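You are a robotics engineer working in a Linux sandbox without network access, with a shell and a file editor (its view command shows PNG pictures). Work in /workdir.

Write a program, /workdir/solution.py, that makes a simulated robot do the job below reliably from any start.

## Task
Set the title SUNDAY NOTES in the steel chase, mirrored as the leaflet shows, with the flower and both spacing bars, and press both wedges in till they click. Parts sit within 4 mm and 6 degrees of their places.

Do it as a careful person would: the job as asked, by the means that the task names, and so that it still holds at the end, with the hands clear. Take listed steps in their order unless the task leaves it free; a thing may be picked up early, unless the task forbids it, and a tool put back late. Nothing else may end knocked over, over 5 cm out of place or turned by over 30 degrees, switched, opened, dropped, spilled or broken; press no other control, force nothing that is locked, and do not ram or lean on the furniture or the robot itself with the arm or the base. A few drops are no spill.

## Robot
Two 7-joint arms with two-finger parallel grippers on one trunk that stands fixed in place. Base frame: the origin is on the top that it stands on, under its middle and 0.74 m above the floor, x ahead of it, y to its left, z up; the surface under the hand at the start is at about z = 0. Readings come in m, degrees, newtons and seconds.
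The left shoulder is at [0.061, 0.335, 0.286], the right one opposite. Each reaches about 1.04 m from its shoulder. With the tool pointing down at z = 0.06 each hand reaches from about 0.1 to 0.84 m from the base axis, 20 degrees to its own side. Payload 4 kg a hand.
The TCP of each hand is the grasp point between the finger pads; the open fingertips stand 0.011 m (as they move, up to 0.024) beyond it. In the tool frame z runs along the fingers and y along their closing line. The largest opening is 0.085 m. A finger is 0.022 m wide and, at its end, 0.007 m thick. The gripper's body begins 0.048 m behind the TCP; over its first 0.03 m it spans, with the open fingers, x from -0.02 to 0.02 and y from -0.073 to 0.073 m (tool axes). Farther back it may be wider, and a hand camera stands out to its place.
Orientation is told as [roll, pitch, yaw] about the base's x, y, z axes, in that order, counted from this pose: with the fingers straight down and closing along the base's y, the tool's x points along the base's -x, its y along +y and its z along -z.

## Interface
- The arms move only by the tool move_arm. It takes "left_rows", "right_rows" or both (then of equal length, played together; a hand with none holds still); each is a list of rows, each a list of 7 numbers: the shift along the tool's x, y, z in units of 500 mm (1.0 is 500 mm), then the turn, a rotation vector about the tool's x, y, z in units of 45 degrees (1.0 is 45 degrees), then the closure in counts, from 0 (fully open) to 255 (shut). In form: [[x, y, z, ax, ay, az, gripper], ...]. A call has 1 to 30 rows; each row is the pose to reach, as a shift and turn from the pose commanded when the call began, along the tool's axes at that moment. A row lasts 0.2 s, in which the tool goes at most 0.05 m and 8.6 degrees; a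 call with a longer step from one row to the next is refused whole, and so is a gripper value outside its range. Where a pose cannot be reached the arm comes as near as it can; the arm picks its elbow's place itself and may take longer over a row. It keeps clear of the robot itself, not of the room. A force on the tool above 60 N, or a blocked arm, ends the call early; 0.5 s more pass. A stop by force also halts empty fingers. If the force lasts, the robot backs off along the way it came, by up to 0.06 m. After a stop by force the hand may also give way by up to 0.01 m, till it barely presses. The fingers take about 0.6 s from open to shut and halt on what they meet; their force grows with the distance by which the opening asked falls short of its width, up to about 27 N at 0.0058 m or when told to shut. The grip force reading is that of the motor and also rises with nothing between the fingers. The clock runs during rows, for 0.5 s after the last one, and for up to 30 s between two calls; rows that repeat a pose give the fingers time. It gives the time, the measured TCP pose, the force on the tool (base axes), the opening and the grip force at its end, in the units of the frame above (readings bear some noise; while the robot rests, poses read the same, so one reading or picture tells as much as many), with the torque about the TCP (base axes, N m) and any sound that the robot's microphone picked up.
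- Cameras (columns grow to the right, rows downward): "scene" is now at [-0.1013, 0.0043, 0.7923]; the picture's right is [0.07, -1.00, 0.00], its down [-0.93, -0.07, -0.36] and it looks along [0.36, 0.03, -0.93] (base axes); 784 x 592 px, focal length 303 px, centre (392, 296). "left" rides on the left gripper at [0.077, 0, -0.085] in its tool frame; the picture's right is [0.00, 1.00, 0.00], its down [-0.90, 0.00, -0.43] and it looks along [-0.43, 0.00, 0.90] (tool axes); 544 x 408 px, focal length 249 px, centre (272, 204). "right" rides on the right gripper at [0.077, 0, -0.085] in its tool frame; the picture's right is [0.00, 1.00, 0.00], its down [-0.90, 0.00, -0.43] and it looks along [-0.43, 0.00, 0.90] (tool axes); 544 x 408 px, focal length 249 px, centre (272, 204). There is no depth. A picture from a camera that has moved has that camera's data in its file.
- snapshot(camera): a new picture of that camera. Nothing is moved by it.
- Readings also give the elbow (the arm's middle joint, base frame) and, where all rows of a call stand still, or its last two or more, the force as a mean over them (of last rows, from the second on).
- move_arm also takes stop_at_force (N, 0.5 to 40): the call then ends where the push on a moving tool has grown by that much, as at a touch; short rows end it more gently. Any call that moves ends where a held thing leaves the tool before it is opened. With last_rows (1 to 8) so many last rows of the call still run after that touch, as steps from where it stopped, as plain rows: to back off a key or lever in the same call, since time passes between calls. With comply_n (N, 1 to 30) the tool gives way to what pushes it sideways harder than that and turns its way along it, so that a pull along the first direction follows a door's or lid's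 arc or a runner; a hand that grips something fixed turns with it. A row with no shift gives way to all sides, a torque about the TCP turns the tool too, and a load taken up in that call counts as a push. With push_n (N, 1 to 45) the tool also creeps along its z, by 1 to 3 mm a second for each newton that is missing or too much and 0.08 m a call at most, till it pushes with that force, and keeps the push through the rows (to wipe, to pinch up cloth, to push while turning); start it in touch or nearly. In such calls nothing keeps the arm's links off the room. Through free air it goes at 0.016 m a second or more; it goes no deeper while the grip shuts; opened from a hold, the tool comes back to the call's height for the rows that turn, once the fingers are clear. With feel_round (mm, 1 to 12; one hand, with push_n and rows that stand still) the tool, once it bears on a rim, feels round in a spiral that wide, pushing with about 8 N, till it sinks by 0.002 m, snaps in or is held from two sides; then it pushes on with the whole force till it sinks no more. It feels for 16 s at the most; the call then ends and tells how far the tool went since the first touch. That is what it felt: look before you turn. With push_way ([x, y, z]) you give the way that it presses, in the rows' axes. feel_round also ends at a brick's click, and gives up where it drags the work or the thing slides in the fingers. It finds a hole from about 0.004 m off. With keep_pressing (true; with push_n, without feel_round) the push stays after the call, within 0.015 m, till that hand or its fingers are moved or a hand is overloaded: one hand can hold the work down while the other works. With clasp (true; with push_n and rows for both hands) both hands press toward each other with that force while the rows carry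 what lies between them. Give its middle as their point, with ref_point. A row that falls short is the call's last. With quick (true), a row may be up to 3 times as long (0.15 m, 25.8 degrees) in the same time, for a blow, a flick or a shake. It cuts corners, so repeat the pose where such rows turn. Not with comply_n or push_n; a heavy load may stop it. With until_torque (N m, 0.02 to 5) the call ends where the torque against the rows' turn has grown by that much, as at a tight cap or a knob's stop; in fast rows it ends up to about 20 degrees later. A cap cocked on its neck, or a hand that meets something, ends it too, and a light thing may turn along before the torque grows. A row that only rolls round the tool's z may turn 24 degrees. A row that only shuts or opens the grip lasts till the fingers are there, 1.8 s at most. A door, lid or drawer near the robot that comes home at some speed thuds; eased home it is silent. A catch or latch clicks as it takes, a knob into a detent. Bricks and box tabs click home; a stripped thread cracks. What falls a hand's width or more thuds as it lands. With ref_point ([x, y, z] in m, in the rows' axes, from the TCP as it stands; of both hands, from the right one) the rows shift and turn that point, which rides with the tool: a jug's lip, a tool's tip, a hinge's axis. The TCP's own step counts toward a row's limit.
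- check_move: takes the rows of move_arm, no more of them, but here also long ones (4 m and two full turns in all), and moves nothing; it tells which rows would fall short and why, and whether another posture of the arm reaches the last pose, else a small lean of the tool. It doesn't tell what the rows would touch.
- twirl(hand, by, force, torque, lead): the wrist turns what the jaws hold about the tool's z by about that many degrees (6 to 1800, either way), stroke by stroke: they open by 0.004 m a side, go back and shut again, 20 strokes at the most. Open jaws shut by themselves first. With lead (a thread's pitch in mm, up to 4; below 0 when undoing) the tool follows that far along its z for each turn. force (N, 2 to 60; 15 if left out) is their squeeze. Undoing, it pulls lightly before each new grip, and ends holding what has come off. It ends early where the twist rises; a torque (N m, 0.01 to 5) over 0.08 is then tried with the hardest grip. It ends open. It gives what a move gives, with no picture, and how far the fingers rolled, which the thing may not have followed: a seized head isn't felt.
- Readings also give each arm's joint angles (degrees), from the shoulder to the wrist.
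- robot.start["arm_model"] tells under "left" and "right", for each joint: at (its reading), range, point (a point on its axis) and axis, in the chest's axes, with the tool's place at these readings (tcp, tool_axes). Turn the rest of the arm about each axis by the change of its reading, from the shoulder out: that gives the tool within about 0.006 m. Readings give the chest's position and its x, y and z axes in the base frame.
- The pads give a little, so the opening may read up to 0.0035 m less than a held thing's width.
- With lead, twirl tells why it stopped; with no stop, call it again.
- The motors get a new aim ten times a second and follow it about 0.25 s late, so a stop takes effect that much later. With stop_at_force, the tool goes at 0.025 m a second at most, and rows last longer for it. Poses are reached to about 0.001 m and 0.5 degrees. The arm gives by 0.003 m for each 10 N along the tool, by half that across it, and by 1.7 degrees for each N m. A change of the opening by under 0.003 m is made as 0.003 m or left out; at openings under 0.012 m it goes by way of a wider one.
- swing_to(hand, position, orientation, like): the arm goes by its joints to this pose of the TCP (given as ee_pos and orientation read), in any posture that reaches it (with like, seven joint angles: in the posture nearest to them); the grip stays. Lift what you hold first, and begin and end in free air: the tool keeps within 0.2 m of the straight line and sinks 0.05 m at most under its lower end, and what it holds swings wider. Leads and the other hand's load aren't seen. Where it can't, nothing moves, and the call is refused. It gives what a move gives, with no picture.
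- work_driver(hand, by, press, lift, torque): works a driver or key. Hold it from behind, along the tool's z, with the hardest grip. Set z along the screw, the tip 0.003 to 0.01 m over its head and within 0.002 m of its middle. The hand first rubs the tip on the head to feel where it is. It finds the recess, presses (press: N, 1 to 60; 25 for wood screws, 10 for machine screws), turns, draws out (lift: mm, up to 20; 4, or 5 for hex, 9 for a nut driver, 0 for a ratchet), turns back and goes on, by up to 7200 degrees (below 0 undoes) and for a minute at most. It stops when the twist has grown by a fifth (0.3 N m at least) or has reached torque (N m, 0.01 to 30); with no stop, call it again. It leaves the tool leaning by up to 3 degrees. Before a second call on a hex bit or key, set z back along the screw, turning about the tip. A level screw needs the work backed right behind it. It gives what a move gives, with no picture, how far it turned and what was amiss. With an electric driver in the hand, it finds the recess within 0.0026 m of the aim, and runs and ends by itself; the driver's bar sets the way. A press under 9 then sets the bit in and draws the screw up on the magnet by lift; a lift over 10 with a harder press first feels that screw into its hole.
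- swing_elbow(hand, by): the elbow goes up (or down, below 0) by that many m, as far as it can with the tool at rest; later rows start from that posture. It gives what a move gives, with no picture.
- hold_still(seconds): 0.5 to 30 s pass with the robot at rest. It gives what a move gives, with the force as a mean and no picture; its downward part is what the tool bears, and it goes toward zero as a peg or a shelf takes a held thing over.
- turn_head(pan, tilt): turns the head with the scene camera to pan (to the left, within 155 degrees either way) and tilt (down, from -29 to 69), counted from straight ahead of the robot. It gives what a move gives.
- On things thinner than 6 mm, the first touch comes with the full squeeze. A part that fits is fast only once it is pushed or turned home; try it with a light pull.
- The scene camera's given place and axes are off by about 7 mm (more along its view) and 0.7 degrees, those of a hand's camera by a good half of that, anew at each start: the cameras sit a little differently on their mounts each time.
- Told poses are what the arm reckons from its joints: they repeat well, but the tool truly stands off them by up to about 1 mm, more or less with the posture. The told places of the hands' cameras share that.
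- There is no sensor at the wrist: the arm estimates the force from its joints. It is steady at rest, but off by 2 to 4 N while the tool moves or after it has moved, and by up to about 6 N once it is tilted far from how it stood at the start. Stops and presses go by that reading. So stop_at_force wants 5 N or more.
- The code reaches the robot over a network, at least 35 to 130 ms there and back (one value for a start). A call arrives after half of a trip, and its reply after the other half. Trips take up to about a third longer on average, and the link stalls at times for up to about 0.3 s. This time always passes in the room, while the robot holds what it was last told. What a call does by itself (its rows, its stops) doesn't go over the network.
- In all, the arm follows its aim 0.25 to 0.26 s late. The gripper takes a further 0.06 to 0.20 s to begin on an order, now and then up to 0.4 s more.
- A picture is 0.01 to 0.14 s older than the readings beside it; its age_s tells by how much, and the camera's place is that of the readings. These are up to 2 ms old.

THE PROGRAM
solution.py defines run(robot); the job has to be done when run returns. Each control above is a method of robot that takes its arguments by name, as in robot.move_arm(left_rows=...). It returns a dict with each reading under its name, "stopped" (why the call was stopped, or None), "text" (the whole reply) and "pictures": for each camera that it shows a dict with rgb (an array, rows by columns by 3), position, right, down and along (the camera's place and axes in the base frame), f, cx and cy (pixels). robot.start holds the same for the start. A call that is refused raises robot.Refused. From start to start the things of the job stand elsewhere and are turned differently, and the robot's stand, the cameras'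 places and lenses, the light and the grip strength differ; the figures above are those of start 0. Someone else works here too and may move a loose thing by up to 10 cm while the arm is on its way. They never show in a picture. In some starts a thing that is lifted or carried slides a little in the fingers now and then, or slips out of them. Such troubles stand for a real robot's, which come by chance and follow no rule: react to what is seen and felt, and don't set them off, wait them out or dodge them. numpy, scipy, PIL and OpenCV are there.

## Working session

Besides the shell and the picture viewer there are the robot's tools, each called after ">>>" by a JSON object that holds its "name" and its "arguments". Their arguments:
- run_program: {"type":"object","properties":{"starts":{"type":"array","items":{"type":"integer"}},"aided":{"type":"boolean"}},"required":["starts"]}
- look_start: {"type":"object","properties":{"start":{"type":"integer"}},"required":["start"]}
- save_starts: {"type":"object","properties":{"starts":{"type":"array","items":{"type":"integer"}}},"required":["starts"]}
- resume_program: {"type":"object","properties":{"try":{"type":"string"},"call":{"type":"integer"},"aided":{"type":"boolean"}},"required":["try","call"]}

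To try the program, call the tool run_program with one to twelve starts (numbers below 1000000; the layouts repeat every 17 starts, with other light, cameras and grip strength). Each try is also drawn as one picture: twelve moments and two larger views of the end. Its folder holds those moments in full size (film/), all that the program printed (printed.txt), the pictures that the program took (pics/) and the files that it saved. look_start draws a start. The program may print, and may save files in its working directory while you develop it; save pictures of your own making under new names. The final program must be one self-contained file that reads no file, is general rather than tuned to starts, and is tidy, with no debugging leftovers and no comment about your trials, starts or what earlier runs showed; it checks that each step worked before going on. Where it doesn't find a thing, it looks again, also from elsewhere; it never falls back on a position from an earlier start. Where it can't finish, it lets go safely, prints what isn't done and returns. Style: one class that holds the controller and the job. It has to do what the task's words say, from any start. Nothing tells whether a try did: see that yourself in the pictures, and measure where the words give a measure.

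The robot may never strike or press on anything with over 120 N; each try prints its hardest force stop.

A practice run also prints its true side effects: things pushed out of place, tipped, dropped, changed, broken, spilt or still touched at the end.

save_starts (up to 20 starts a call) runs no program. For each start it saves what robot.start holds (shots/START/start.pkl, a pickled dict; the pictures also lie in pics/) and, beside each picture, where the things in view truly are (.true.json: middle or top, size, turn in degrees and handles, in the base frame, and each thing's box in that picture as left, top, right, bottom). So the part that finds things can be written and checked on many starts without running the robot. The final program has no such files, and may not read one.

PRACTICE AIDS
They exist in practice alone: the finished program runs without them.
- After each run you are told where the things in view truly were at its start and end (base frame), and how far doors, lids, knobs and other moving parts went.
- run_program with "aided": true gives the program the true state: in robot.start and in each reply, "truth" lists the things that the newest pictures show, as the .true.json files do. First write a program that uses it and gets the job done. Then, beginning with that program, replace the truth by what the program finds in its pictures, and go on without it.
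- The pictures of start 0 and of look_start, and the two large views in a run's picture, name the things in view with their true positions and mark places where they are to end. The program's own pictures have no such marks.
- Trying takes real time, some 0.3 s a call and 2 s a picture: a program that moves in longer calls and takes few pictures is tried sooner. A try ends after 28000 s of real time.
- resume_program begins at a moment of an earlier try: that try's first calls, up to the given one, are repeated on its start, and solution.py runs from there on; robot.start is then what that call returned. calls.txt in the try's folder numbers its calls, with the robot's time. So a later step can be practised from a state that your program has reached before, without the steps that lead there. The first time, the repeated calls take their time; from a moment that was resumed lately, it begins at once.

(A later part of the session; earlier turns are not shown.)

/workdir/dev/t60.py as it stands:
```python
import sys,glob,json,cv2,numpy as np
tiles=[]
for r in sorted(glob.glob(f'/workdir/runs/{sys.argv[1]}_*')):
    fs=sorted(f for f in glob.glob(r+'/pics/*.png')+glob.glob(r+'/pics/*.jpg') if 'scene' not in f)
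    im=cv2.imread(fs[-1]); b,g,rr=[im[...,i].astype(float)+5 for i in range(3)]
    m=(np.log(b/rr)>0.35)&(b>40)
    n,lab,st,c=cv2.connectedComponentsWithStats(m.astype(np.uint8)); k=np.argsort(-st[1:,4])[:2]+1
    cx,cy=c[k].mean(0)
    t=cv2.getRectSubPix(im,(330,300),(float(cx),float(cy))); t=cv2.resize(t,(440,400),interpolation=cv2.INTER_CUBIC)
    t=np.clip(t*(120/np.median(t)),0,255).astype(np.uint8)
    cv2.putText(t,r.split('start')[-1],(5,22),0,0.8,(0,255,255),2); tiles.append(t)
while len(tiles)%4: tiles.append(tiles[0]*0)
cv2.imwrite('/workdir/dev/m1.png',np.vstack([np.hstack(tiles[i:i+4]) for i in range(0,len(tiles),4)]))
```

View /workdir/dev/m1.png

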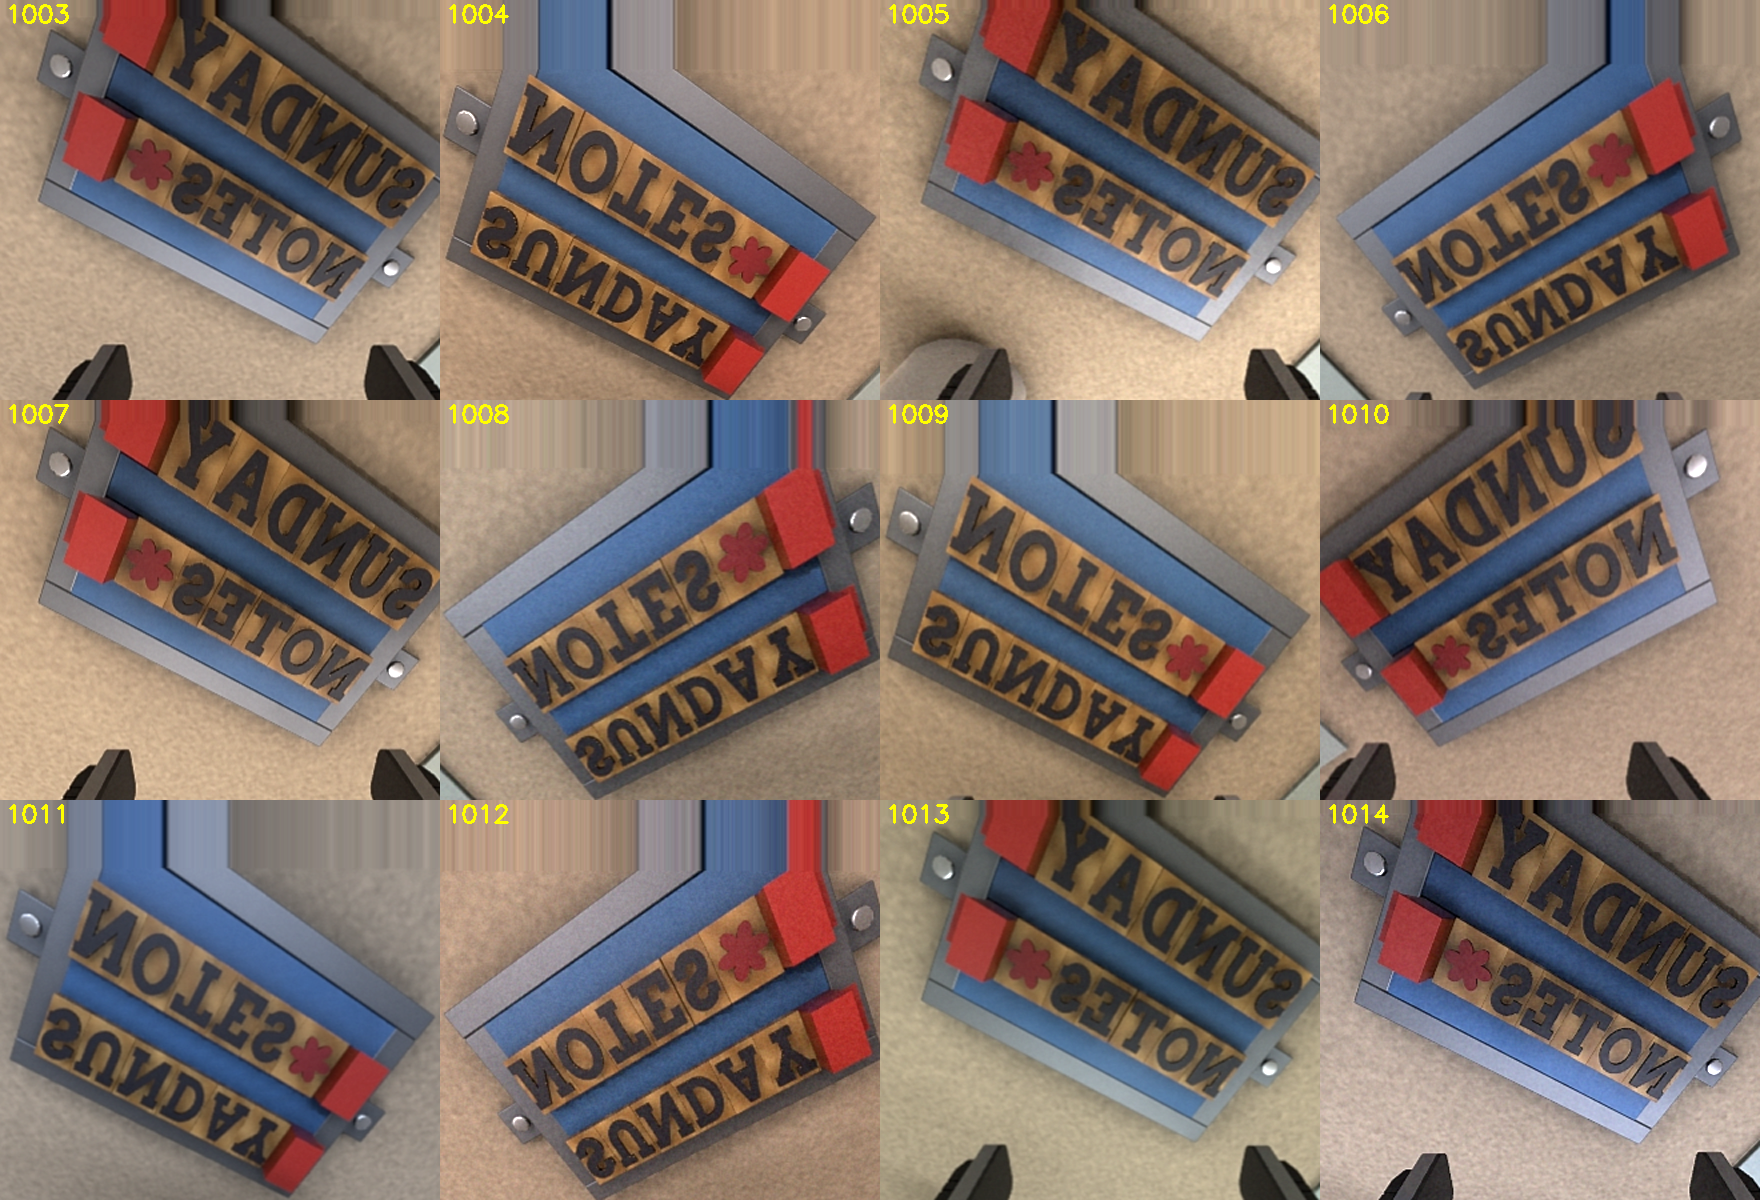

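>>> {"name": "run_program", "arguments": {"starts": [1015,1016,1017,1018,1019,2040,2044,2045,2046,2047,2048,2054], "aided": false}}

```text
start 1015: the program ran to its end; ended at 839 s after 585 calls; force stops 0; side effects: none; picture: runs/050_start1015/film.png
truly, at the start (base frame, m): letter s block middle [0.582, -0.215, 0.012], turned 176.0 degrees; letter u block middle [0.405, 0.13, 0.012], turned 110.0 degrees; letter n block middle [0.182, -0.341, 0.012], turned -177.0 degrees; letter d block middle [0.188, 0.056, 0.012], turned 139.0 degrees; letter a block middle [0.453, 0.297, 0.012], turned 167.0 degrees; letter y block middle [0.133, -0.221, 0.012], turned 165.0 degrees; spacing bar middle [0.317, 0.495, 0.007], turned -59.0 degrees; letter n block middle [0.273, 0.255, 0.017], turned 66.0 degrees; letter o block middle [0.302, -0.402, 0.012], turned -174.0 degrees; letter t block middle [0.194, -0.039, 0.012], turned -37.0 degrees; letter e block middle [0.316, 0.105, 0.016], turned 131.0 degrees; letter s block middle [0.46, 0.196, 0.012], turned -153.0 degrees; flower block middle [0.381, -0.178, 0.017], turned 136.0 degrees; spacing bar middle [0.423, -0.024, 0.007], turned 123.0 degrees; locking wedge middle [0.485, 0.086, 0.009], turned -171.0 degrees; locking wedge middle [0.349, 0.195, 0.009], turned -176.0 degrees
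truly, at the end (base frame, m): letter s block middle [0.29, 0.073, 0.016], turned -90.0 degrees; letter u block middle [0.34, 0.003, 0.016], turned -90.0 degrees; letter n block middle [0.29, -0.015, 0.016], turned 90.0 degrees; letter d block middle [0.34, 0.051, 0.016], turned -90.0 degrees; letter a block middle [0.34, 0.073, 0.016], turned -90.0 degrees; letter y block middle [0.34, 0.097, 0.016], turned -90.0 degrees; spacing bar middle [0.264, 0.05, 0.011], turned -90.0 degrees; letter n block middle [0.34, 0.027, 0.016], turned -90.0 degrees; letter o block middle [0.289, 0.01, 0.016], turned -90.0 degrees; letter t block middle [0.289, 0.032, 0.016], turned -90.0 degrees; letter e block middle [0.29, 0.053, 0.016], turned -90.0 degrees; letter s block middle [0.34, -0.018, 0.016], turned -90.0 degrees; flower block middle [0.29, 0.095, 0.016], turned -90.0 degrees; spacing bar middle [0.315, 0.05, 0.011], turned 90.0 degrees; locking wedge middle [0.289, 0.118, 0.021], turned 90.0 degrees; locking wedge middle [0.339, 0.118, 0.021], turned -90.0 degrees
Trouble: stopped in row 14 (left hand): the held thing left the tool; the commanded pose is now the measured one
The title is set, and both wedges have clicked.

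start 1016: the program ran to its end; ended at 748 s after 526 calls; force stops 0; side effects: none; picture: runs/050_start1016/film.png
truly, at the start (base frame, m): letter s block middle [0.497, 0.116, 0.012], turned 99.0 degrees; letter u block middle [0.136, 0.181, 0.012], turned 37.0 degrees; letter n block middle [0.198, 0.178, 0.012], turned 81.0 degrees; letter d block middle [0.454, 0.279, 0.012], turned -62.0 degrees; letter a block middle [0.408, 0.21, 0.012], turned 75.0 degrees; letter y block middle [0.11, 0.04, 0.012], turned -57.0 degrees; spacing bar middle [0.434, 0.414, 0.007], turned -95.0 degrees; letter o block middle [0.166, 0.098, 0.012], turned 46.0 degrees; letter t block middle [0.527, -0.125, 0.012], turned -139.0 degrees; letter s block middle [0.512, 0.416, 0.012], turned 120.0 degrees; flower block middle [0.399, -0.296, 0.012], turned -107.0 degrees; spacing bar middle [0.437, -0.115, 0.007], turned -90.0 degrees; locking wedge middle [0.485, 0.193, 0.009], turned -62.0 degrees; locking wedge middle [0.481, 0.0, 0.009], turned -84.0 degrees; type board middle [0.305, -0.125, 0.003], turned -90.0 degrees; type board middle [0.305, 0.425, 0.003], turned -90.0 degrees
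truly, at the end (base frame, m): letter s block middle [0.34, 0.082, 0.016], turned 90.0 degrees; letter u block middle [0.34, 0.103, 0.016], turned -90.0 degrees; letter n block middle [0.34, 0.127, 0.016], turned -90.0 degrees; letter d block middle [0.34, 0.15, 0.016], turned -90.0 degrees; letter a block middle [0.34, 0.173, 0.016], turned -90.0 degrees; letter y block middle [0.34, 0.196, 0.016], turned -90.0 degrees; spacing bar middle [0.264, 0.15, 0.011], turned -90.0 degrees; letter n block middle [0.29, 0.085, 0.016], turned -90.0 degrees; letter o block middle [0.29, 0.109, 0.016], turned 90.0 degrees; letter t block middle [0.29, 0.132, 0.016], turned -90.0 degrees; letter e block middle [0.29, 0.153, 0.016], turned -90.0 degrees; letter s block middle [0.29, 0.172, 0.016], turned 90.0 degrees; flower block middle [0.29, 0.195, 0.016], turned 90.0 degrees; spacing bar middle [0.315, 0.15, 0.011], turned -90.0 degrees; locking wedge middle [0.339, 0.218, 0.021], turned -90.0 degrees; locking wedge middle [0.289, 0.218, 0.021], turned -90.0 degrees
Trouble: the A is not in the right hand
The title is set, and both wedges have clicked.

start 1017: the program ran to its end; ended at 916 s after 623 calls; force stops 0; side effects: none; picture: runs/050_start1017/film.png
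truly, at the start (base frame, m): letter s block middle [0.548, -0.07, 0.012], turned -100.0 degrees; letter u block middle [0.687, 0.239, 0.012], turned 116.0 degrees; letter n block middle [0.466, 0.001, 0.012], turned 1.0 degrees; letter d block middle [0.652, -0.064, 0.012], turned -75.0 degrees; letter a block middle [0.617, -0.137, 0.012], turned 26.0 degrees; letter y block middle [0.637, 0.048, 0.016], turned -19.0 degrees; spacing bar middle [0.841, 0.291, 0.007], turned 132.0 degrees; letter n block middle [0.964, -0.136, 0.012], turned -29.0 degrees; letter o block middle [0.533, -0.15, 0.012], turned 26.0 degrees; letter t block middle [0.618, 0.171, 0.012], turned -82.0 degrees; letter e block middle [0.579, 0.042, 0.016], turned 29.0 degrees; letter s block middle [0.819, -0.201, 0.012], turned 68.0 degrees; flower block middle [0.224, 0.219, 0.012], turned 14.0 degrees; spacing bar middle [0.34, -0.103, 0.007], turned 35.0 degrees; locking wedge middle [0.455, -0.081, 0.009], turned -91.0 degrees; locking wedge middle [0.713, -0.026, 0.009], turned 151.0 degrees
truly, at the end (base frame, m): letter s block middle [0.532, 0.01, 0.016], turned 0.0 degrees; letter u block middle [0.553, 0.01, 0.016], turned 180.0 degrees; letter n block middle [0.577, 0.01, 0.016], turned 180.0 degrees; letter d block middle [0.601, 0.01, 0.016], turned 180.0 degrees; letter a block middle [0.623, 0.01, 0.016], turned 180.0 degrees; letter y block middle [0.647, 0.01, 0.016], turned -180.0 degrees; spacing bar middle [0.6, 0.035, 0.011], turned 0.0 degrees; letter n block middle [0.535, 0.06, 0.016], turned 180.0 degrees; letter o block middle [0.559, 0.06, 0.016], turned 0.0 degrees; letter t block middle [0.582, 0.06, 0.016], turned -180.0 degrees; letter e block middle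 [0.603, 0.06, 0.016], turned -180.0 degrees; letter s block middle [0.623, 0.06, 0.016], turned 0.0 degrees; flower block middle [0.645, 0.06, 0.016], turned 0.0 degrees; spacing bar middle [0.6, 0.086, 0.011], turned 0.0 degrees; locking wedge middle [0.668, 0.061, 0.021], turned 0.0 degrees; locking wedge middle [0.668, 0.011, 0.021], turned 0.0 degrees
Trouble: stopped in row 20 (left hand): the held thing left the tool; the commanded pose is now the measured one
Trouble: stopped in row 14 (right hand): the held thing left the tool; the commanded pose is now the measured one
The title is set, and both wedges have clicked.

start 1018: the program ran to its end; ended at 850 s after 580 calls; force stops 0; side effects: none; picture: runs/050_start1018/film.png
truly, at the start (base frame, m): letter s block middle [0.505, -0.277, 0.012], turned 177.0 degrees; letter u block middle [0.242, 0.219, 0.017], turned 102.0 degrees; letter n block middle [0.334, -0.365, 0.017], turned 107.0 degrees; letter d block middle [0.175, 0.223, 0.017], turned -67.0 degrees; letter a block middle [0.223, 0.141, 0.017], turned 39.0 degrees; letter y block middle [0.415, 0.041, 0.012], turned 104.0 degrees; spacing bar middle [0.413, 0.203, 0.007], turned -93.0 degrees; letter n block middle [0.481, 0.198, 0.012], turned -33.0 degrees; letter o block middle [0.217, -0.35, 0.015], turned 105.0 degrees; letter t block middle [0.288, -0.163, 0.015], turned -175.0 degrees; letter e block middle [0.29, -0.022, 0.016], turned 6.0 degrees; letter s block middle [0.461, -0.121, 0.012], turned -70.0 degrees; flower block middle [0.381, -0.206, 0.014], turned 0.0 degrees; spacing bar middle [0.416, -0.332, 0.007], turned 87.0 degrees; locking wedge middle [0.474, 0.105, 0.009], turned -132.0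 degrees; locking wedge middle [0.074, -0.188, 0.009], turned -11.0 degrees
truly, at the end (base frame, m): letter s block middle [0.289, -0.028, 0.016], turned -90.0 degrees; letter u block middle [0.34, -0.097, 0.016], turned -90.0 degrees; letter n block middle [0.289, -0.115, 0.016], turned -90.0 degrees; letter d block middle [0.34, -0.05, 0.016], turned -90.0 degrees; letter a block middle [0.34, -0.027, 0.016], turned -90.0 degrees; letter y block middle [0.34, -0.004, 0.016], turned -90.0 degrees; spacing bar middle [0.264, -0.05, 0.011], turned 90.0 degrees; letter n block middle [0.34, -0.073, 0.016], turned -90.0 degrees; letter o block middle [0.289, -0.091, 0.016], turned 90.0 degrees; letter t block middle [0.289, -0.068, 0.016], turned -90.0 degrees; letter e block middle [0.289, -0.047, 0.016], turned -90.0 degrees; letter s block middle [0.34, -0.118, 0.016], turned -90.0 degrees; flower block middle [0.289, -0.005, 0.016], turned -90.0 degrees; spacing bar middle [0.315, -0.05, 0.011], turned 90.0 degrees; locking wedge middle [0.339, 0.018, 0.021], turned -90.0 degrees; locking wedge middle [0.289, 0.018, 0.021], turned 89.0 degrees
Trouble: the T is not in the left hand
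Trouble: the arm fell short
The title is set, and both wedges have clicked.

start 1019: the program ran to its end; ended at 980 s after 677 calls; force stops 0; side effects: none; picture: runs/050_start1019/film.png
truly, at the start (base frame, m): letter s block middle [0.402, -0.26, 0.012], turned -78.0 degrees; letter u block middle [0.373, 0.348, 0.017], turned -49.0 degrees; letter n block middle [0.48, -0.253, 0.012], turned -48.0 degrees; letter d block middle [0.184, 0.243, 0.012], turned -2.0 degrees; letter a block middle [0.155, 0.305, 0.012], turned -126.0 degrees; letter y block middle [0.402, -0.014, 0.012], turned 11.0 degrees; spacing bar middle [0.509, 0.434, 0.007], turned 90.0 degrees; letter n block middle [0.335, 0.511, 0.017], turned -102.0 degrees; letter o block middle [0.462, 0.093, 0.012], turned 14.0 degrees; letter t block middle [0.3, 0.177, 0.016], turned -21.0 degrees; letter e block middle [0.402, 0.149, 0.012], turned -7.0 degrees; flower block middle [0.144, -0.005, 0.017], turned -55.0 degrees; spacing bar middle [0.51, -0.144, 0.007], turned -7.0 degrees; locking wedge middle [0.47, 0.169, 0.009], turned 146.0 degrees; locking wedge middle [0.466, 0.278, 0.009], turned -15.0 degrees; type board middle [0.19, -0.107, 0.003], turned -94.0 degrees
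truly, at the end (base frame, m): letter s block middle [0.34, 0.082, 0.016], turned -90.0 degrees; letter u block middle [0.34, 0.103, 0.016], turned -90.0 degrees; letter n block middle [0.289, 0.086, 0.016], turned -90.0 degrees; letter d block middle [0.34, 0.151, 0.016], turned -90.0 degrees; letter a block middle [0.34, 0.173, 0.016], turned -90.0 degrees; letter y block middle [0.34, 0.197, 0.016], turned -90.0 degrees; spacing bar middle [0.314, 0.15, 0.011], turned 90.0 degrees; letter n block middle [0.34, 0.128, 0.016], turned -90.0 degrees; letter o block middle [0.289, 0.11, 0.016], turned 90.0 degrees; letter t block middle [0.289, 0.132, 0.016], turned -90.0 degrees; letter e block middle [0.289, 0.154, 0.016], turned -90.0 degrees; letter s block middle [0.289, 0.174, 0.016], turned 90.0 degrees; flower block middle [0.289, 0.196, 0.016], turned -90.0 degrees; spacing bar middle [0.264, 0.15, 0.011], turned 90.0 degrees; locking wedge middle [0.339, 0.218, 0.021], turned 90.0 degrees; locking wedge middle [0.289, 0.218, 0.021], turned -90.0 degrees
Trouble: stopped in row 14 (right hand): the held thing left the tool; the commanded pose is now the measured one
Trouble: stopped in row 9 (right hand): the held thing left the tool; the commanded pose is now the measured one
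The title is set, and both wedges have clicked.

start 2040: the program ran to its end; ended at 818 s after 553 calls; force stops 0; side effects: none; picture: runs/050_start2040/film.png
truly, at the start (base frame, m): letter s block middle [0.333, -0.353, 0.009], turned 76.0 degrees; letter u block middle [0.505, 0.194, 0.012], turned -69.0 degrees; letter n block middle [0.365, -0.081, 0.012], turned -123.0 degrees; letter d block middle [0.448, 0.206, 0.012], turned 96.0 degrees; letter a block middle [0.17, 0.143, 0.012], turned -103.0 degrees; letter y block middle [0.49, -0.057, 0.012], turned -158.0 degrees; spacing bar middle [0.291, 0.188, 0.007], turned -163.0 degrees; letter n block middle [0.512, 0.429, 0.012], turned 119.0 degrees; letter o block middle [0.115, -0.162, 0.012], turned 104.0 degrees; letter t block middle [0.336, -0.196, 0.017], turned 7.0 degrees; letter e block middle [0.468, 0.356, 0.012], turned 88.0 degrees; letter s block middle [0.331, 0.351, 0.017], turned -56.0 degrees; flower block middle [0.256, -0.306, 0.017], turned 19.0 degrees; spacing bar middle [0.474, -0.215, 0.007], turned 132.0 degrees; locking wedge middle [0.188, 0.016, 0.009], turned -130.0 degrees; locking wedge middle [0.517, 0.294, 0.009], turned 154.0 degrees
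truly, at the end (base frame, m): letter s block middle [0.289, 0.072, 0.016], turned -90.0 degrees; letter u block middle [0.34, 0.004, 0.016], turned -90.0 degrees; letter n block middle [0.34, 0.028, 0.016], turned -90.0 degrees; letter d block middle [0.34, 0.051, 0.016], turned -90.0 degrees; letter a block middle [0.34, 0.073, 0.016], turned -90.0 degrees; letter y block middle [0.34, 0.097, 0.016], turned -90.0 degrees; spacing bar middle [0.315, 0.05, 0.011], turned 90.0 degrees; letter n block middle [0.29, -0.015, 0.016], turned -90.0 degrees; letter o block middle [0.29, 0.009, 0.016], turned -90.0 degrees; letter t block middle [0.29, 0.032, 0.016], turned -90.0 degrees; letter e block middle [0.29, 0.053, 0.016], turned -90.0 degrees; letter s block middle [0.34, -0.017, 0.016], turned -90.0 degrees; flower block middle [0.289, 0.095, 0.016], turned 90.0 degrees; spacing bar middle [0.264, 0.05, 0.011], turned 90.0 degrees; locking wedge middle [0.339, 0.118, 0.021], turned -90.0 degrees; locking wedge middle [0.289, 0.118, 0.021], turned -89.0 degrees
Trouble: stopped in row 6 (left hand): the held thing left the tool; the commanded pose is now the measured one
The title is set, and both wedges have clicked.

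start 2044: the program ran to its end; ended at 724 s after 514 calls; force stops 0; side effects: none; picture: runs/050_start2044/film.png
truly, at the start (base frame, m): letter s block middle [0.04, 0.109, 0.012], turned 32.0 degrees; letter u block middle [0.552, -0.065, 0.012], turned -77.0 degrees; letter n block middle [0.204, 0.02, 0.017], turned -73.0 degrees; letter d block middle [0.912, 0.028, 0.014], turned -61.0 degrees; letter a block middle [0.728, -0.07, 0.012], turned -80.0 degrees; letter y block middle [0.186, -0.068, 0.012], turned 46.0 degrees; spacing bar middle [0.658, 0.248, 0.007], turned 170.0 degrees; letter n block middle [0.813, 0.024, 0.017], turned -166.0 degrees; letter o block middle [0.361, -0.12, 0.012], turned 91.0 degrees; letter t block middle [0.545, -0.147, 0.012], turned 17.0 degrees; letter e block middle [0.745, 0.094, 0.017], turned -132.0 degrees; letter s block middle [0.87, -0.111, 0.012], turned -97.0 degrees; flower block middle [0.106, 0.025, 0.015], turned 114.0 degrees; spacing bar middle [0.359, -0.066, 0.007], turned 5.0 degrees; locking wedge middle [0.198, -0.131, 0.009], turned -134.0 degrees; locking wedge middle [0.616, 0.166, 0.009], turned -36.0 degrees
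truly, at the end (base frame, m): letter s block middle [0.432, 0.01, 0.016], turned 0.0 degrees; letter u block middle [0.453, 0.01, 0.016], turned -180.0 degrees; letter n block middle [0.477, 0.01, 0.016], turned 180.0 degrees; letter d block middle [0.5, 0.01, 0.016], turned 180.0 degrees; letter a block middle [0.523, 0.01, 0.016], turned 180.0 degrees; letter y block middle [0.546, 0.01, 0.016], turned 180.0 degrees; spacing bar middle [0.5, 0.086, 0.011], turned 0.0 degrees; letter n block middle [0.435, 0.06, 0.016], turned -180.0 degrees; letter o block middle [0.459, 0.06, 0.016], turned -180.0 degrees; letter t block middle [0.482, 0.06, 0.016], turned 180.0 degrees; letter e block middle [0.503, 0.06, 0.016], turned 180.0 degrees; letter s block middle [0.523, 0.06, 0.016], turned 0.0 degrees; flower block middle [0.545, 0.06, 0.016], turned 0.0 degrees; spacing bar middle [0.5, 0.035, 0.011], turned 0.0 degrees; locking wedge middle [0.568, 0.061, 0.021], turned 180.0 degrees; locking wedge middle [0.568, 0.011, 0.021], turned 0.0 degrees
The title is set, and both wedges have clicked.

start 2045: the program ran to its end; ended at 915 s after 608 calls; force stops 0; side effects: none; picture: runs/050_start2045/film.png
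truly, at the start (base frame, m): letter s block middle [0.304, -0.089, 0.012], turned -135.0 degrees; letter u block middle [0.911, -0.065, 0.012], turned 60.0 degrees; letter n block middle [0.578, 0.047, 0.016], turned 98.0 degrees; letter d block middle [0.709, 0.169, 0.012], turned -137.0 degrees; letter a block middle [0.646, 0.162, 0.012], turned 92.0 degrees; letter y block middle [0.503, -0.093, 0.012], turned 108.0 degrees; spacing bar middle [0.907, -0.127, 0.007], turned -174.0 degrees; letter n block middle [0.727, 0.292, 0.012], turned -43.0 degrees; letter o block middle [0.451, -0.08, 0.012], turned -161.0 degrees; letter t block middle [0.436, 0.236, 0.012], turned 148.0 degrees; letter e block middle [0.893, 0.021, 0.017], turned 109.0 degrees; letter s block middle [1.016, 0.064, 0.012], turned 89.0 degrees; flower block middle [0.248, 0.12, 0.017], turned 37.0 degrees; spacing bar middle [0.163, -0.073, 0.007], turned 58.0 degrees; locking wedge middle [0.366, -0.143, 0.009], turned 128.0 degrees; locking wedge middle [0.65, -0.083, 0.009], turned 99.0 degrees
truly, at the end (base frame, m): letter s block middle [0.532, 0.01, 0.016], turned 0.0 degrees; letter u block middle [0.553, 0.01, 0.016], turned -180.0 degrees; letter n block middle [0.577, 0.01, 0.016], turned 180.0 degrees; letter d block middle [0.601, 0.01, 0.016], turned -180.0 degrees; letter a block middle [0.623, 0.01, 0.016], turned 180.0 degrees; letter y block middle [0.647, 0.01, 0.016], turned 180.0 degrees; spacing bar middle [0.6, 0.035, 0.011], turned 0.0 degrees; letter n block middle [0.536, 0.061, 0.016], turned 180.0 degrees; letter o block middle [0.56, 0.06, 0.016], turned 180.0 degrees; letter t block middle [0.583, 0.06, 0.016], turned 180.0 degrees; letter e block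 middle [0.604, 0.06, 0.016], turned 180.0 degrees; letter s block middle [0.623, 0.06, 0.016], turned -180.0 degrees; flower block middle [0.645, 0.06, 0.016], turned 0.0 degrees; spacing bar middle [0.6, 0.086, 0.011], turned -180.0 degrees; locking wedge middle [0.668, 0.061, 0.021], turned 180.0 degrees; locking wedge middle [0.668, 0.011, 0.021], turned 0.0 degrees
The title is set, and both wedges have clicked.

start 2046: the program ran to its end; ended at 959 s after 646 calls; force stops 0; side effects: none; picture: runs/050_start2046/film.png
truly, at the start (base frame, m): letter s block middle [0.137, 0.055, 0.012], turned -140.0 degrees; letter u block middle [0.194, 0.253, 0.012], turned 152.0 degrees; letter n block middle [0.169, -0.21, 0.012], turned -96.0 degrees; letter d block middle [0.2, 0.484, 0.011], turned 177.0 degrees; letter y block middle [0.58, -0.149, 0.012], turned 9.0 degrees; spacing bar middle [0.52, 0.448, 0.007], turned -129.0 degrees; letter n block middle [0.262, 0.358, 0.017], turned 108.0 degrees; letter o block middle [0.318, -0.135, 0.017], turned -45.0 degrees; letter t block middle [0.136, 0.123, 0.012], turned 155.0 degrees; letter e block middle [0.299, 0.159, 0.016], turned 113.0 degrees; letter s block middle [0.186, 0.317, 0.012], turned 63.0 degrees; flower block middle [0.152, -0.125, 0.012], turned -64.0 degrees; spacing bar middle [0.433, -0.254, 0.007], turned -114.0 degrees; locking wedge middle [0.429, 0.101, 0.009], turned -176.0 degrees; locking wedge middle [0.405, 0.212, 0.009], turned 96.0 degrees; leaflet middle [0.609, 0.116, 0.133], turned -103.0 degrees
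truly, at the end (base frame, m): letter s block middle [0.29, 0.173, 0.016], turned 90.0 degrees; letter u block middle [0.34, 0.103, 0.016], turned -90.0 degrees; letter n block middle [0.29, 0.086, 0.016], turned -90.0 degrees; letter d block middle [0.34, 0.15, 0.016], turned -90.0 degrees; letter a block middle [0.34, 0.173, 0.016], turned -90.0 degrees; letter y block middle [0.34, 0.197, 0.016], turned -90.0 degrees; spacing bar middle [0.315, 0.15, 0.011], turned -90.0 degrees; letter n block middle [0.34, 0.127, 0.016], turned -90.0 degrees; letter o block middle [0.29, 0.109, 0.016], turned -90.0 degrees; letter t block middle [0.29, 0.132, 0.016], turned -90.0 degrees; letter e block middle [0.29, 0.153, 0.016], turned -90.0 degrees; letter s block middle [0.34, 0.082, 0.016], turned -90.0 degrees; flower block middle [0.29, 0.195, 0.016], turned -90.0 degrees; spacing bar middle [0.264, 0.15, 0.011], turned -90.0 degrees; locking wedge middle [0.289, 0.218, 0.021], turned 90.0 degrees; locking wedge middle [0.339, 0.218, 0.021], turned 90.0 degrees
The title is set, and both wedges have clicked.

start 2047: the program ran to its end; ended at 871 s after 576 calls; force stops 0; side effects: none; picture: runs/050_start2047/film.png
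truly, at the start (base frame, m): letter s block middle [0.215, -0.091, 0.012], turned 85.0 degrees; letter u block middle [0.484, -0.053, 0.012], turned -82.0 degrees; letter n block middle [0.038, 0.13, 0.012], turned 36.0 degrees; letter d block middle [0.712, 0.233, 0.012], turned 7.0 degrees; letter a block middle [0.944, 0.031, 0.012], turned 152.0 degrees; letter y block middle [0.221, -0.143, 0.012], turned -95.0 degrees; spacing bar middle [0.843, -0.178, 0.007], turned -61.0 degrees; letter n block middle [0.668, -0.085, 0.015], turned -148.0 degrees; letter o block middle [0.101, -0.071, 0.012], turned -64.0 degrees; letter t block middle [0.537, 0.022, 0.016], turned 37.0 degrees; letter e block middle [0.719, 0.083, 0.017], turned 111.0 degrees; letter s block middle [0.776, 0.046, 0.017], turned 112.0 degrees; flower block middle [0.252, 0.207, 0.012], turned -111.0 degrees; spacing bar middle [0.374, -0.067, 0.007], turned 72.0 degrees; locking wedge middle [0.567, -0.097, 0.009], turned -56.0 degrees; locking wedge middle [0.471, 0.21, 0.009], turned 122.0 degrees
truly, at the end (base frame, m): letter s block middle [0.432, 0.01, 0.016], turned 180.0 degrees; letter u block middle [0.453, 0.01, 0.016], turned 180.0 degrees; letter n block middle [0.435, 0.061, 0.016], turned 180.0 degrees; letter d block middle [0.5, 0.01, 0.016], turned 180.0 degrees; letter a block middle [0.523, 0.01, 0.016], turned 180.0 degrees; letter y block middle [0.546, 0.01, 0.016], turned 180.0 degrees; spacing bar middle [0.5, 0.086, 0.011], turned -180.0 degrees; letter n block middle [0.477, 0.01, 0.016], turned 180.0 degrees; letter o block middle [0.459, 0.061, 0.016], turned 180.0 degrees; letter t block middle [0.482, 0.06, 0.016], turned 180.0 degrees; letter e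 block middle [0.504, 0.061, 0.016], turned 180.0 degrees; letter s block middle [0.523, 0.061, 0.016], turned 0.0 degrees; flower block middle [0.545, 0.061, 0.016], turned 180.0 degrees; spacing bar middle [0.5, 0.035, 0.011], turned 0.0 degrees; locking wedge middle [0.568, 0.011, 0.021], turned 0.0 degrees; locking wedge middle [0.568, 0.061, 0.021], turned 0.0 degrees
The title is set, and both wedges have clicked.

start 2048: the program ran to its end; ended at 1156 s after 792 calls; force stops 0; side effects: none; picture: runs/050_start2048/film.png
truly, at the start (base frame, m): letter s block middle [0.164, -0.047, 0.012], turned 82.0 degrees; letter u block middle [0.429, 0.102, 0.012], turned 83.0 degrees; letter n block middle [0.25, 0.004, 0.016], turned -22.0 degrees; letter d block middle [0.223, 0.487, 0.015], turned -77.0 degrees; letter a block middle [0.325, 0.176, 0.012], turned -96.0 degrees; letter y block middle [0.464, -0.067, 0.012], turned -25.0 degrees; spacing bar middle [0.525, 0.368, 0.007], turned 125.0 degrees; letter n block middle [0.312, 0.279, 0.015], turned -136.0 degrees; letter o block middle [0.403, -0.105, 0.012], turned 42.0 degrees; letter t block middle [0.387, -0.049, 0.012], turned -28.0 degrees; letter e block middle [0.423, 0.173, 0.012], turned -133.0 degrees; letter s block middle [0.161, 0.326, 0.015], turned 168.0 degrees; flower block middle [0.101, -0.115, 0.012], turned -137.0 degrees; spacing bar middle [0.449, -0.256, 0.007], turned 114.0 degrees; locking wedge middle [0.371, 0.038, 0.009], turned 18.0 degrees; locking wedge middle [0.103, 0.065, 0.009], turned 41.0 degrees
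truly, at the end (base frame, m): letter s block middle [0.29, -0.018, 0.016], turned -90.0 degrees; letter u block middle [0.29, 0.003, 0.016], turned -90.0 degrees; letter n block middle [0.29, 0.028, 0.016], turned -90.0 degrees; letter d block middle [0.29, 0.051, 0.016], turned -90.0 degrees; letter a block middle [0.29, 0.074, 0.016], turned -90.0 degrees; letter y block middle [0.29, 0.097, 0.016], turned -90.0 degrees; spacing bar middle [0.214, 0.05, 0.011], turned 90.0 degrees; letter n block middle [0.239, -0.015, 0.016], turned -90.0 degrees; letter o block middle [0.239, 0.009, 0.016], turned 90.0 degrees; letter t block middle [0.239, 0.032, 0.016], turned -90.0 degrees; letter e block middle [0.239, 0.053, 0.016], turned -90.0 degrees; letter s block middle [0.239, 0.072, 0.016], turned 90.0 degrees; flower block middle [0.239, 0.095, 0.016], turned -90.0 degrees; spacing bar middle [0.264, 0.05, 0.011], turned -90.0 degrees; locking wedge middle [0.289, 0.118, 0.021], turned 90.0 degrees; locking wedge middle [0.239, 0.118, 0.021], turned 90.0 degrees
Trouble: the arm fell short
Trouble: the arm fell short
Trouble: the arm fell short
Trouble: the S does not sit in its place
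Trouble: stopped in row 4 (left hand): the force on the tool changed by as much as was asked; the commanded pose now lies on the row's line, as far along as the tool got
Trouble: the E does not sit in its place
Trouble: the E does not sit in its place
Trouble: stopped in row 4 (left hand): the force on the tool changed by as much as was asked; the commanded pose now lies on the row's line, as far along as the tool got
The title is set, and both wedges have clicked.

start 2054: the program ran to its end; ended at 843 s after 566 calls; force stops 0; side effects: none; picture: runs/050_start2054/film.png
truly, at the start (base frame, m): letter s block middle [0.548, -0.07, 0.012], turned -100.0 degrees; letter u block middle [0.687, 0.239, 0.012], turned 116.0 degrees; letter n block middle [0.466, 0.001, 0.012], turned 1.0 degrees; letter d block middle [0.652, -0.064, 0.012], turned -75.0 degrees; letter a block middle [0.617, -0.137, 0.012], turned 26.0 degrees; letter y block middle [0.637, 0.048, 0.016], turned -19.0 degrees; spacing bar middle [0.841, 0.291, 0.007], turned 132.0 degrees; letter n block middle [0.964, -0.136, 0.012], turned -29.0 degrees; letter o block middle [0.533, -0.15, 0.012], turned 26.0 degrees; letter t block middle [0.618, 0.171, 0.012], turned -82.0 degrees; letter e block middle [0.579, 0.042, 0.016], turned 29.0 degrees; letter s block middle [0.819, -0.201, 0.012], turned 68.0 degrees; flower block middle [0.224, 0.219, 0.012], turned 14.0 degrees; spacing bar middle [0.34, -0.103, 0.007], turned 35.0 degrees; locking wedge middle [0.455, -0.081, 0.009], turned -91.0 degrees; locking wedge middle [0.713, -0.026, 0.009], turned 151.0 degrees
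truly, at the end (base frame, m): letter s block middle [0.532, 0.01, 0.016], turned 0.0 degrees; letter u block middle [0.553, 0.01, 0.016], turned 180.0 degrees; letter n block middle [0.577, 0.01, 0.016], turned 180.0 degrees; letter d block middle [0.6, 0.01, 0.016], turned 180.0 degrees; letter a block middle [0.623, 0.01, 0.016], turned 180.0 degrees; letter y block middle [0.646, 0.01, 0.016], turned 180.0 degrees; spacing bar middle [0.6, 0.035, 0.011], turned 0.0 degrees; letter n block middle [0.535, 0.061, 0.016], turned 180.0 degrees; letter o block middle [0.559, 0.061, 0.016], turned 180.0 degrees; letter t block middle [0.582, 0.06, 0.016], turned 180.0 degrees; letter e block middle [0.603, 0.06, 0.016], turned 180.0 degrees; letter s block middle [0.623, 0.06, 0.016], turned 0.0 degrees; flower block middle [0.645, 0.06, 0.016], turned 0.0 degrees; spacing bar middle [0.6, 0.086, 0.011], turned 0.0 degrees; locking wedge middle [0.668, 0.061, 0.021], turned 180.0 degrees; locking wedge middle [0.668, 0.011, 0.021], turned -180.0 degrees
The title is set, and both wedges have clicked.
```

```bash
cd /workdir && python dev/t60.py 050 && cat src/d_vparts.py | sed -n 1,215p
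```

```text
# ---------------------------------------------------------------- finding parts

FACE = 0.001 * grid(np.arange(-6, 7, 2), np.arange(-10, 11, 2), [10.7])


def colour_of(kind):
    return {'bar': 'blue', 'wedge': 'red'}.get(kind, 'wood')


@cache
def body(kind):
    """Corners of a part; those of a block without its raised sign."""
    half = HALF_SIZES[kind]
    top, bottom = (rectangle(-half, half, side * half[2]) for side in (1, -1))
    if kind == 'wedge':
        return np.concatenate([top, bottom + (0, 0, CHAMFER[2]), bottom - np.sign(bottom) * (*CHAMFER[:2], 0)])
    return np.concatenate([top - (0, 0, RELIEF * (kind != 'bar')), bottom])


@cache
def sign_of(kind):
    """A block's sign: points and directions along its outline, and the block's face at 10 and 1 pixels a millimetre."""
    loops = [np.array([point.split(',') for point in loop.split()], int) for loop in OUTLINES[kind].split('/')]
    face = np.full((10 * WIDTHS[kind], 320), 255, np.uint8)
    cv2.fillPoly(face, [loop[:, ::-1] + (160, 5 * WIDTHS[kind]) for loop in loops], 0)
    small = cv2.resize(np.float32(face), None, fx=0.1, fy=0.1, interpolation=cv2.INTER_AREA)
    corners = [np.c_[1e-4 * loop, np.full(len(loop), HALF_SIZES[kind][2])] for loop in loops]
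    sides = [side for loop in corners for side in zip(loop, np.roll(loop, -1, 0)) if norm(side[1] - side[0]) > 0.0012]
    points, ways = along(sides, 0.0015)
    return Record(points=points, ways=ways, face=face, small=cv2.GaussianBlur(small, (3, 3), 0))


def part_edges(kind):
    """A part as a model for fit_edges: its outline, and its sign if that faces the camera."""
    def model(view, pose):
        points, ways = around(silhouette(view, pose, body(kind)), 0.004 if kind == 'bar' else 0.002)
        ends = (kind == 'bar') & (np.abs(ways[:, 0]) < 0.5)
        edges = [(colour_of(kind), points[~ends], ways[~ends]), ('navy', points[ends], ways[ends])]
        eye = (inv(pose) @ view.pose)[:3, 3]
        if kind in OUTLINES and unit(eye)[2] > 0.4:
            points, ways = sign_of(kind).points, sign_of(kind).ways
            facing = (np.cross(ways, (0, 0, 1)) * (eye - points)).sum(1) > 0
            edges.append(('red' if kind == '*' else 'dark', points - np.outer(facing, (0, 0, RELIEF)), ways))
        return edges
    return model


def looseness(pose, rise, tilt):
    """How far a resting part may stray along and about its own axes."""
    upright = np.abs(pose[2, :3]) > 0.7
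    return np.concatenate([np.where(upright, rise, 0.006), np.where(upright, 0.3, tilt)])


def fit_part(views, kind, pose, sigma, boxes=(), starts=((0, 0, 0),), pivot=np.eye(4)):
    """A part's pose from its edges and the share of them that fit, the best of some shifted first guesses."""
    reach = max(3, round(0.003 * views[0].f / norm(views[0].pose[:3, 3] - pose[:3, 3])))
    fits = [fit_edges(views, part_edges(kind), shift(*start) @ pose, sigma, (reach, 3, 2, 2), boxes, pose, pivot)
            for start in starts]
    return max(fits, key=lambda fit: round(fit[1], 1))


def levelled(kind, pose):
    """The pose without tilts that are too small to tell."""
    least = {'bar': (0.0013, 0.003, 0.003), 'wedge': 0.002 if abs(pose[2, 2]) < 0.96 else 0.01}.get(kind, 0.0013)
    up = np.where(np.abs(pose[2, :3]) * HALF_SIZES[kind] < least, 0, pose[2, :3])
    return pose @ frame(Rotation.align_vectors([pose[2, :3]], [up])[0].as_matrix())


def settled(views, kind, pose, boxes):
    """A resting part's pose from several views, and the share of its edges that fit."""
    pose = fit_part(views, kind, pose, looseness(pose, 0.004, 0.15), boxes)[0]
    return fit_part(views, kind, levelled(kind, pose), looseness(pose, 0.004, 1e-4), boxes)


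def resting(kind, rot, place):
    """The pose of a part that lies on the table or on a board, turned as given."""
    return frame(rot[..., :3, :3], (place[0], place[1], BOARD / 2 + np.abs(rot[2, :3]) @ HALF_SIZES[kind]))


def read_sign(view, place, top=0.024):
    """The likeliest kinds and poses of a block that stands upright near a place."""
    patch = 0.001 * grid(np.arange(-32, 33), np.arange(-35, 36), [0])
    poses = shift(place[0], place[1], top) @ turn('z', np.arange(0, 360, 10))
    images = np.float32(sample(tone(view, 'light'), project(view, mapped(poses, patch)))).reshape(-1, 65, 71)
    guesses = []
    for kind in OUTLINES:
        face = sign_of(kind).small
        scores = np.array([cv2.matchTemplate(image, face, cv2.TM_CCOEFF_NORMED) for image in images])
        scores = scores[:18] if kind in REVERSIBLE else scores
        for _ in range(3):
            yaw, *corner = np.unravel_index(scores.argmax(), scores.shape)
            middle = 0.001 * (corner + (np.array(face.shape) - (65, 71)) / 2)
            guesses.append((scores.max(), kind, poses[yaw] @ shift(*middle, -0.0105)))
            scores[np.arange(yaw - 3, yaw + 4) % len(scores)] = 0
    guesses.sort(key=lambda guess: -guess[0])
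    return [(kind, pose) for score, kind, pose in guesses[:5] if score > max(0.4, guesses[0][0] - 0.12)]


def sign_match(view, kind, pose):
    """The correlation between a picture and the look of a block's face."""
    half = HALF_SIZES[kind]
    points = grid(*[np.arange(0.0004 - size, size - 0.0003, 0.0004) for size in half[:2]], [half[2] - RELIEF])
    points = points[visible(view, mapped(pose, points))]
    if len(points) < 1000:
        return 0.0
    rays = (inv(pose) @ view.pose)[:3, 3] - points
    places = points + half + np.multiply.outer(np.linspace(0, RELIEF, 4), rays / np.maximum(rays[:, 2:], 1e-3))
    expected = sample(sign_of(kind).face, 1e4 * places[..., 1::-1]).min(0)
    return np.nan_to_num(np.corrcoef(expected, sample(tone(view, 'light'), project(view, mapped(pose, points))))[0, 1])


def in_sight(view, kind, pose, boxes=()):
    """The share of a part that a view would show, and none if it looks at it too flatly."""
    points = mapped(pose, grid(np.linspace(-1, 1, 5), (-1, 0, 1), (-1, 1)) * HALF_SIZES[kind])
    return visible(view, points, boxes).mean() * (unit(view.pose[:3, 3] - pose[:3, 3])[2] > 0.55)


def shadow(chart, kind, pose):
    """The polygon that a part covers on a chart, in its cells."""
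    places = ground(chart.view, project(chart.view, mapped(pose, body(kind))), CHART_HEIGHT)
    return cv2.convexHull(np.float32(mapped(inv(chart.pose), places)[:, 1::-1] / CHART_CELL))[:, 0]


def slid(chart, kind, poses):
    """Slides a part from each of some poses to where it covers most votes nearby: their sums, and the new poses."""
    reach = 65 if kind == 'bar' else 26
    middle = shadow(chart, kind, poses[0]).mean(0)
    window = cv2.getRectSubPix(chart.votes[kind], (2 * reach + 1, 2 * reach + 1), middle.tolist())
    scores, slides = [], []
    for pose in poses:
        corners = shadow(chart, kind, pose)
        low = np.floor(corners.min(0))
        stamp = np.zeros(np.minimum(corners.max(0) - low + 2, 2 * reach).astype(int)[::-1], np.float32)
        cv2.fillConvexPoly(stamp, np.int32(np.round(16 * (corners - low))), 1, shift=4)
        _, score, _, corner = cv2.minMaxLoc(cv2.matchTemplate(window, stamp, cv2.TM_CCORR))
        scores.append(score)
        slides.append(chart.pose[:3, :2] @ (corner + middle - reach - low)[::-1] * CHART_CELL)
    return np.array(scores), frame(at=np.array(slides)) @ poses


def resting_poses(kind, place):
    """The ways in which a part may lie on the table at a place."""
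    yaws = turn('z', np.arange(0, 180, 4 if kind == 'bar' else 10))
    return np.array([resting(kind, yaw @ turn(*side), place) for side in RESTING_SIDES[kind] for yaw in yaws])


def match_outline(chart, kind, place):
    """The likeliest resting poses of a part whose colour shows near a place."""
    scores, poses = slid(chart, kind, resting_poses(kind, place))
    chosen = []
    for index in np.argsort(-scores):
        known = any(near(pose, twin, np.inf, 45) for pose in chosen for twin in turn('z', [0, 180]) @ poses[index])
        if scores.max() - scores[index] <= 0.4 * abs(scores.max()) and not known:
            chosen.append(poses[index])
    return chosen


def inkiness(view, pose, points, boxes=()):
    """How much some points of a block look like its sign rather than like wood or the table."""
    points = mapped(pose, points)
    pixels = project(view, points[visible(view, points, boxes)])
    dark, wood, red = (sample(tone(view, name), pixels) for name in ('dark', 'wood', 'red'))
    return np.mean(((dark > 0.3) & (wood < 0.1)) | (red > 0.6)) if len(pixels) > 10 else 0.15


def face_ink(view, pose):
    """How much the side of a block that is taken for its face looks like it."""
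    return inkiness(view, pose, FACE, [(pose @ shift(z=-0.002), HALF_SIZES['block'] - (0, 0, 0.002), 0)])


def overlap(view, kind, pose, boxes, alike):
    """How well a part's outline and the patch of its colour cover each other, from 0 to 1.

    Signs count for neither, nor does what boxes hide of the part, nor the colour of things alike around it.
    """
    corners = project(view, mapped(pose, silhouette(view, pose, body(kind))))
    scale = view.f / norm(view.pose[:3, 3] - pose[:3, 3])
    pixels = corners.mean(0) + scale * grid(*[np.linspace(-1, 1, 70)] * 2) * (HALF_SIZES[kind].max() + 0.019)
    outward = unit(np.roll(corners, -1, 0) - corners)[:, ::-1] * (-1, 1)
    beyond = ((pixels[:, None] - corners) * outward).sum(-1).max(1) / scale
    eye, floor = view.pose[:3, 3], ground(view, pixels, BOARD)
    surface = eye + (floor - eye) * crossing(view, floor, (pose, HALF_SIZES[kind], 0))[0][:, None]
    counted = np.where(beyond < 0, visible(view, surface, boxes), (beyond < 0.009) & visible(view, floor, alike))
    colour, dark, red = (sample(tone(view, name), pixels) for name in (colour_of(kind), 'dark', 'red'))
    counted &= (red < 0.55) | (kind == 'wedge')
    coloured = counted & (colour > (0.35 if kind == 'block' else 0.55) * np.percentile(colour[beyond < 0], 80))
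    inside = counted & (beyond < 0) & (coloured | (dark < 0.3) | (kind != 'block'))
    return (inside & coloured).sum() / max(1, (inside | coloured).sum())


def judged(view, kind, pose, boxes):
    """A guess at a part, fitted to a view: its pose, whether it fits and is sure, and how good the view was."""
    pose, share = fit_part([view], kind, pose, looseness(pose, 0.002, 0.02 if kind == 'wedge' else 0.1), boxes)
    match = sign_match(view, kind, pose) if kind in OUTLINES else share
    sight = view.pose[:3, 3] - pose[:3, 3]
    part = Record(kind=kind, pose=levelled(kind, pose), fits=share > 0.55 and match > 0.7, merit=match + share / 4,
                  quality=view.f / norm(sight) * unit(sight)[2] ** 2)
    part.merit += 0.15 * (kind == 'bar' and face_up(part))
    part.merit -= (kind == 'wedge') * (0.15 * (pose[2, 2] < -0.7) + 0.08 * (abs(pose[2, 1]) > 0.7))
    if kind == 'block':
        ink, cover = face_ink(view, pose), overlap(view, kind, pose, boxes, boxes)
        part.merit += ink - 8 * max(0, 0.88 - cover) - 3 * np.sort(np.abs(pose[2, :3]))[1]
        part.quality *= 0.8 + ink
        part.fits = share > 0.5 and cover > 0.85 and part.quality > CLOSE_LOOK \
            and inkiness(view, frame(at=pose[:3, 3]), FACE * (1, 0.6, 1)) < 0.2
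    part.sure = part.fits and in_sight(view, kind, pose, boxes) > 0.85
    return part


def identify(chart, kind, place, boxes):
    """The part that rests near a place."""
    view = chart.view
    if view.f / norm(view.pose[:3, 3] - place) < LEAST_SCALE:
```

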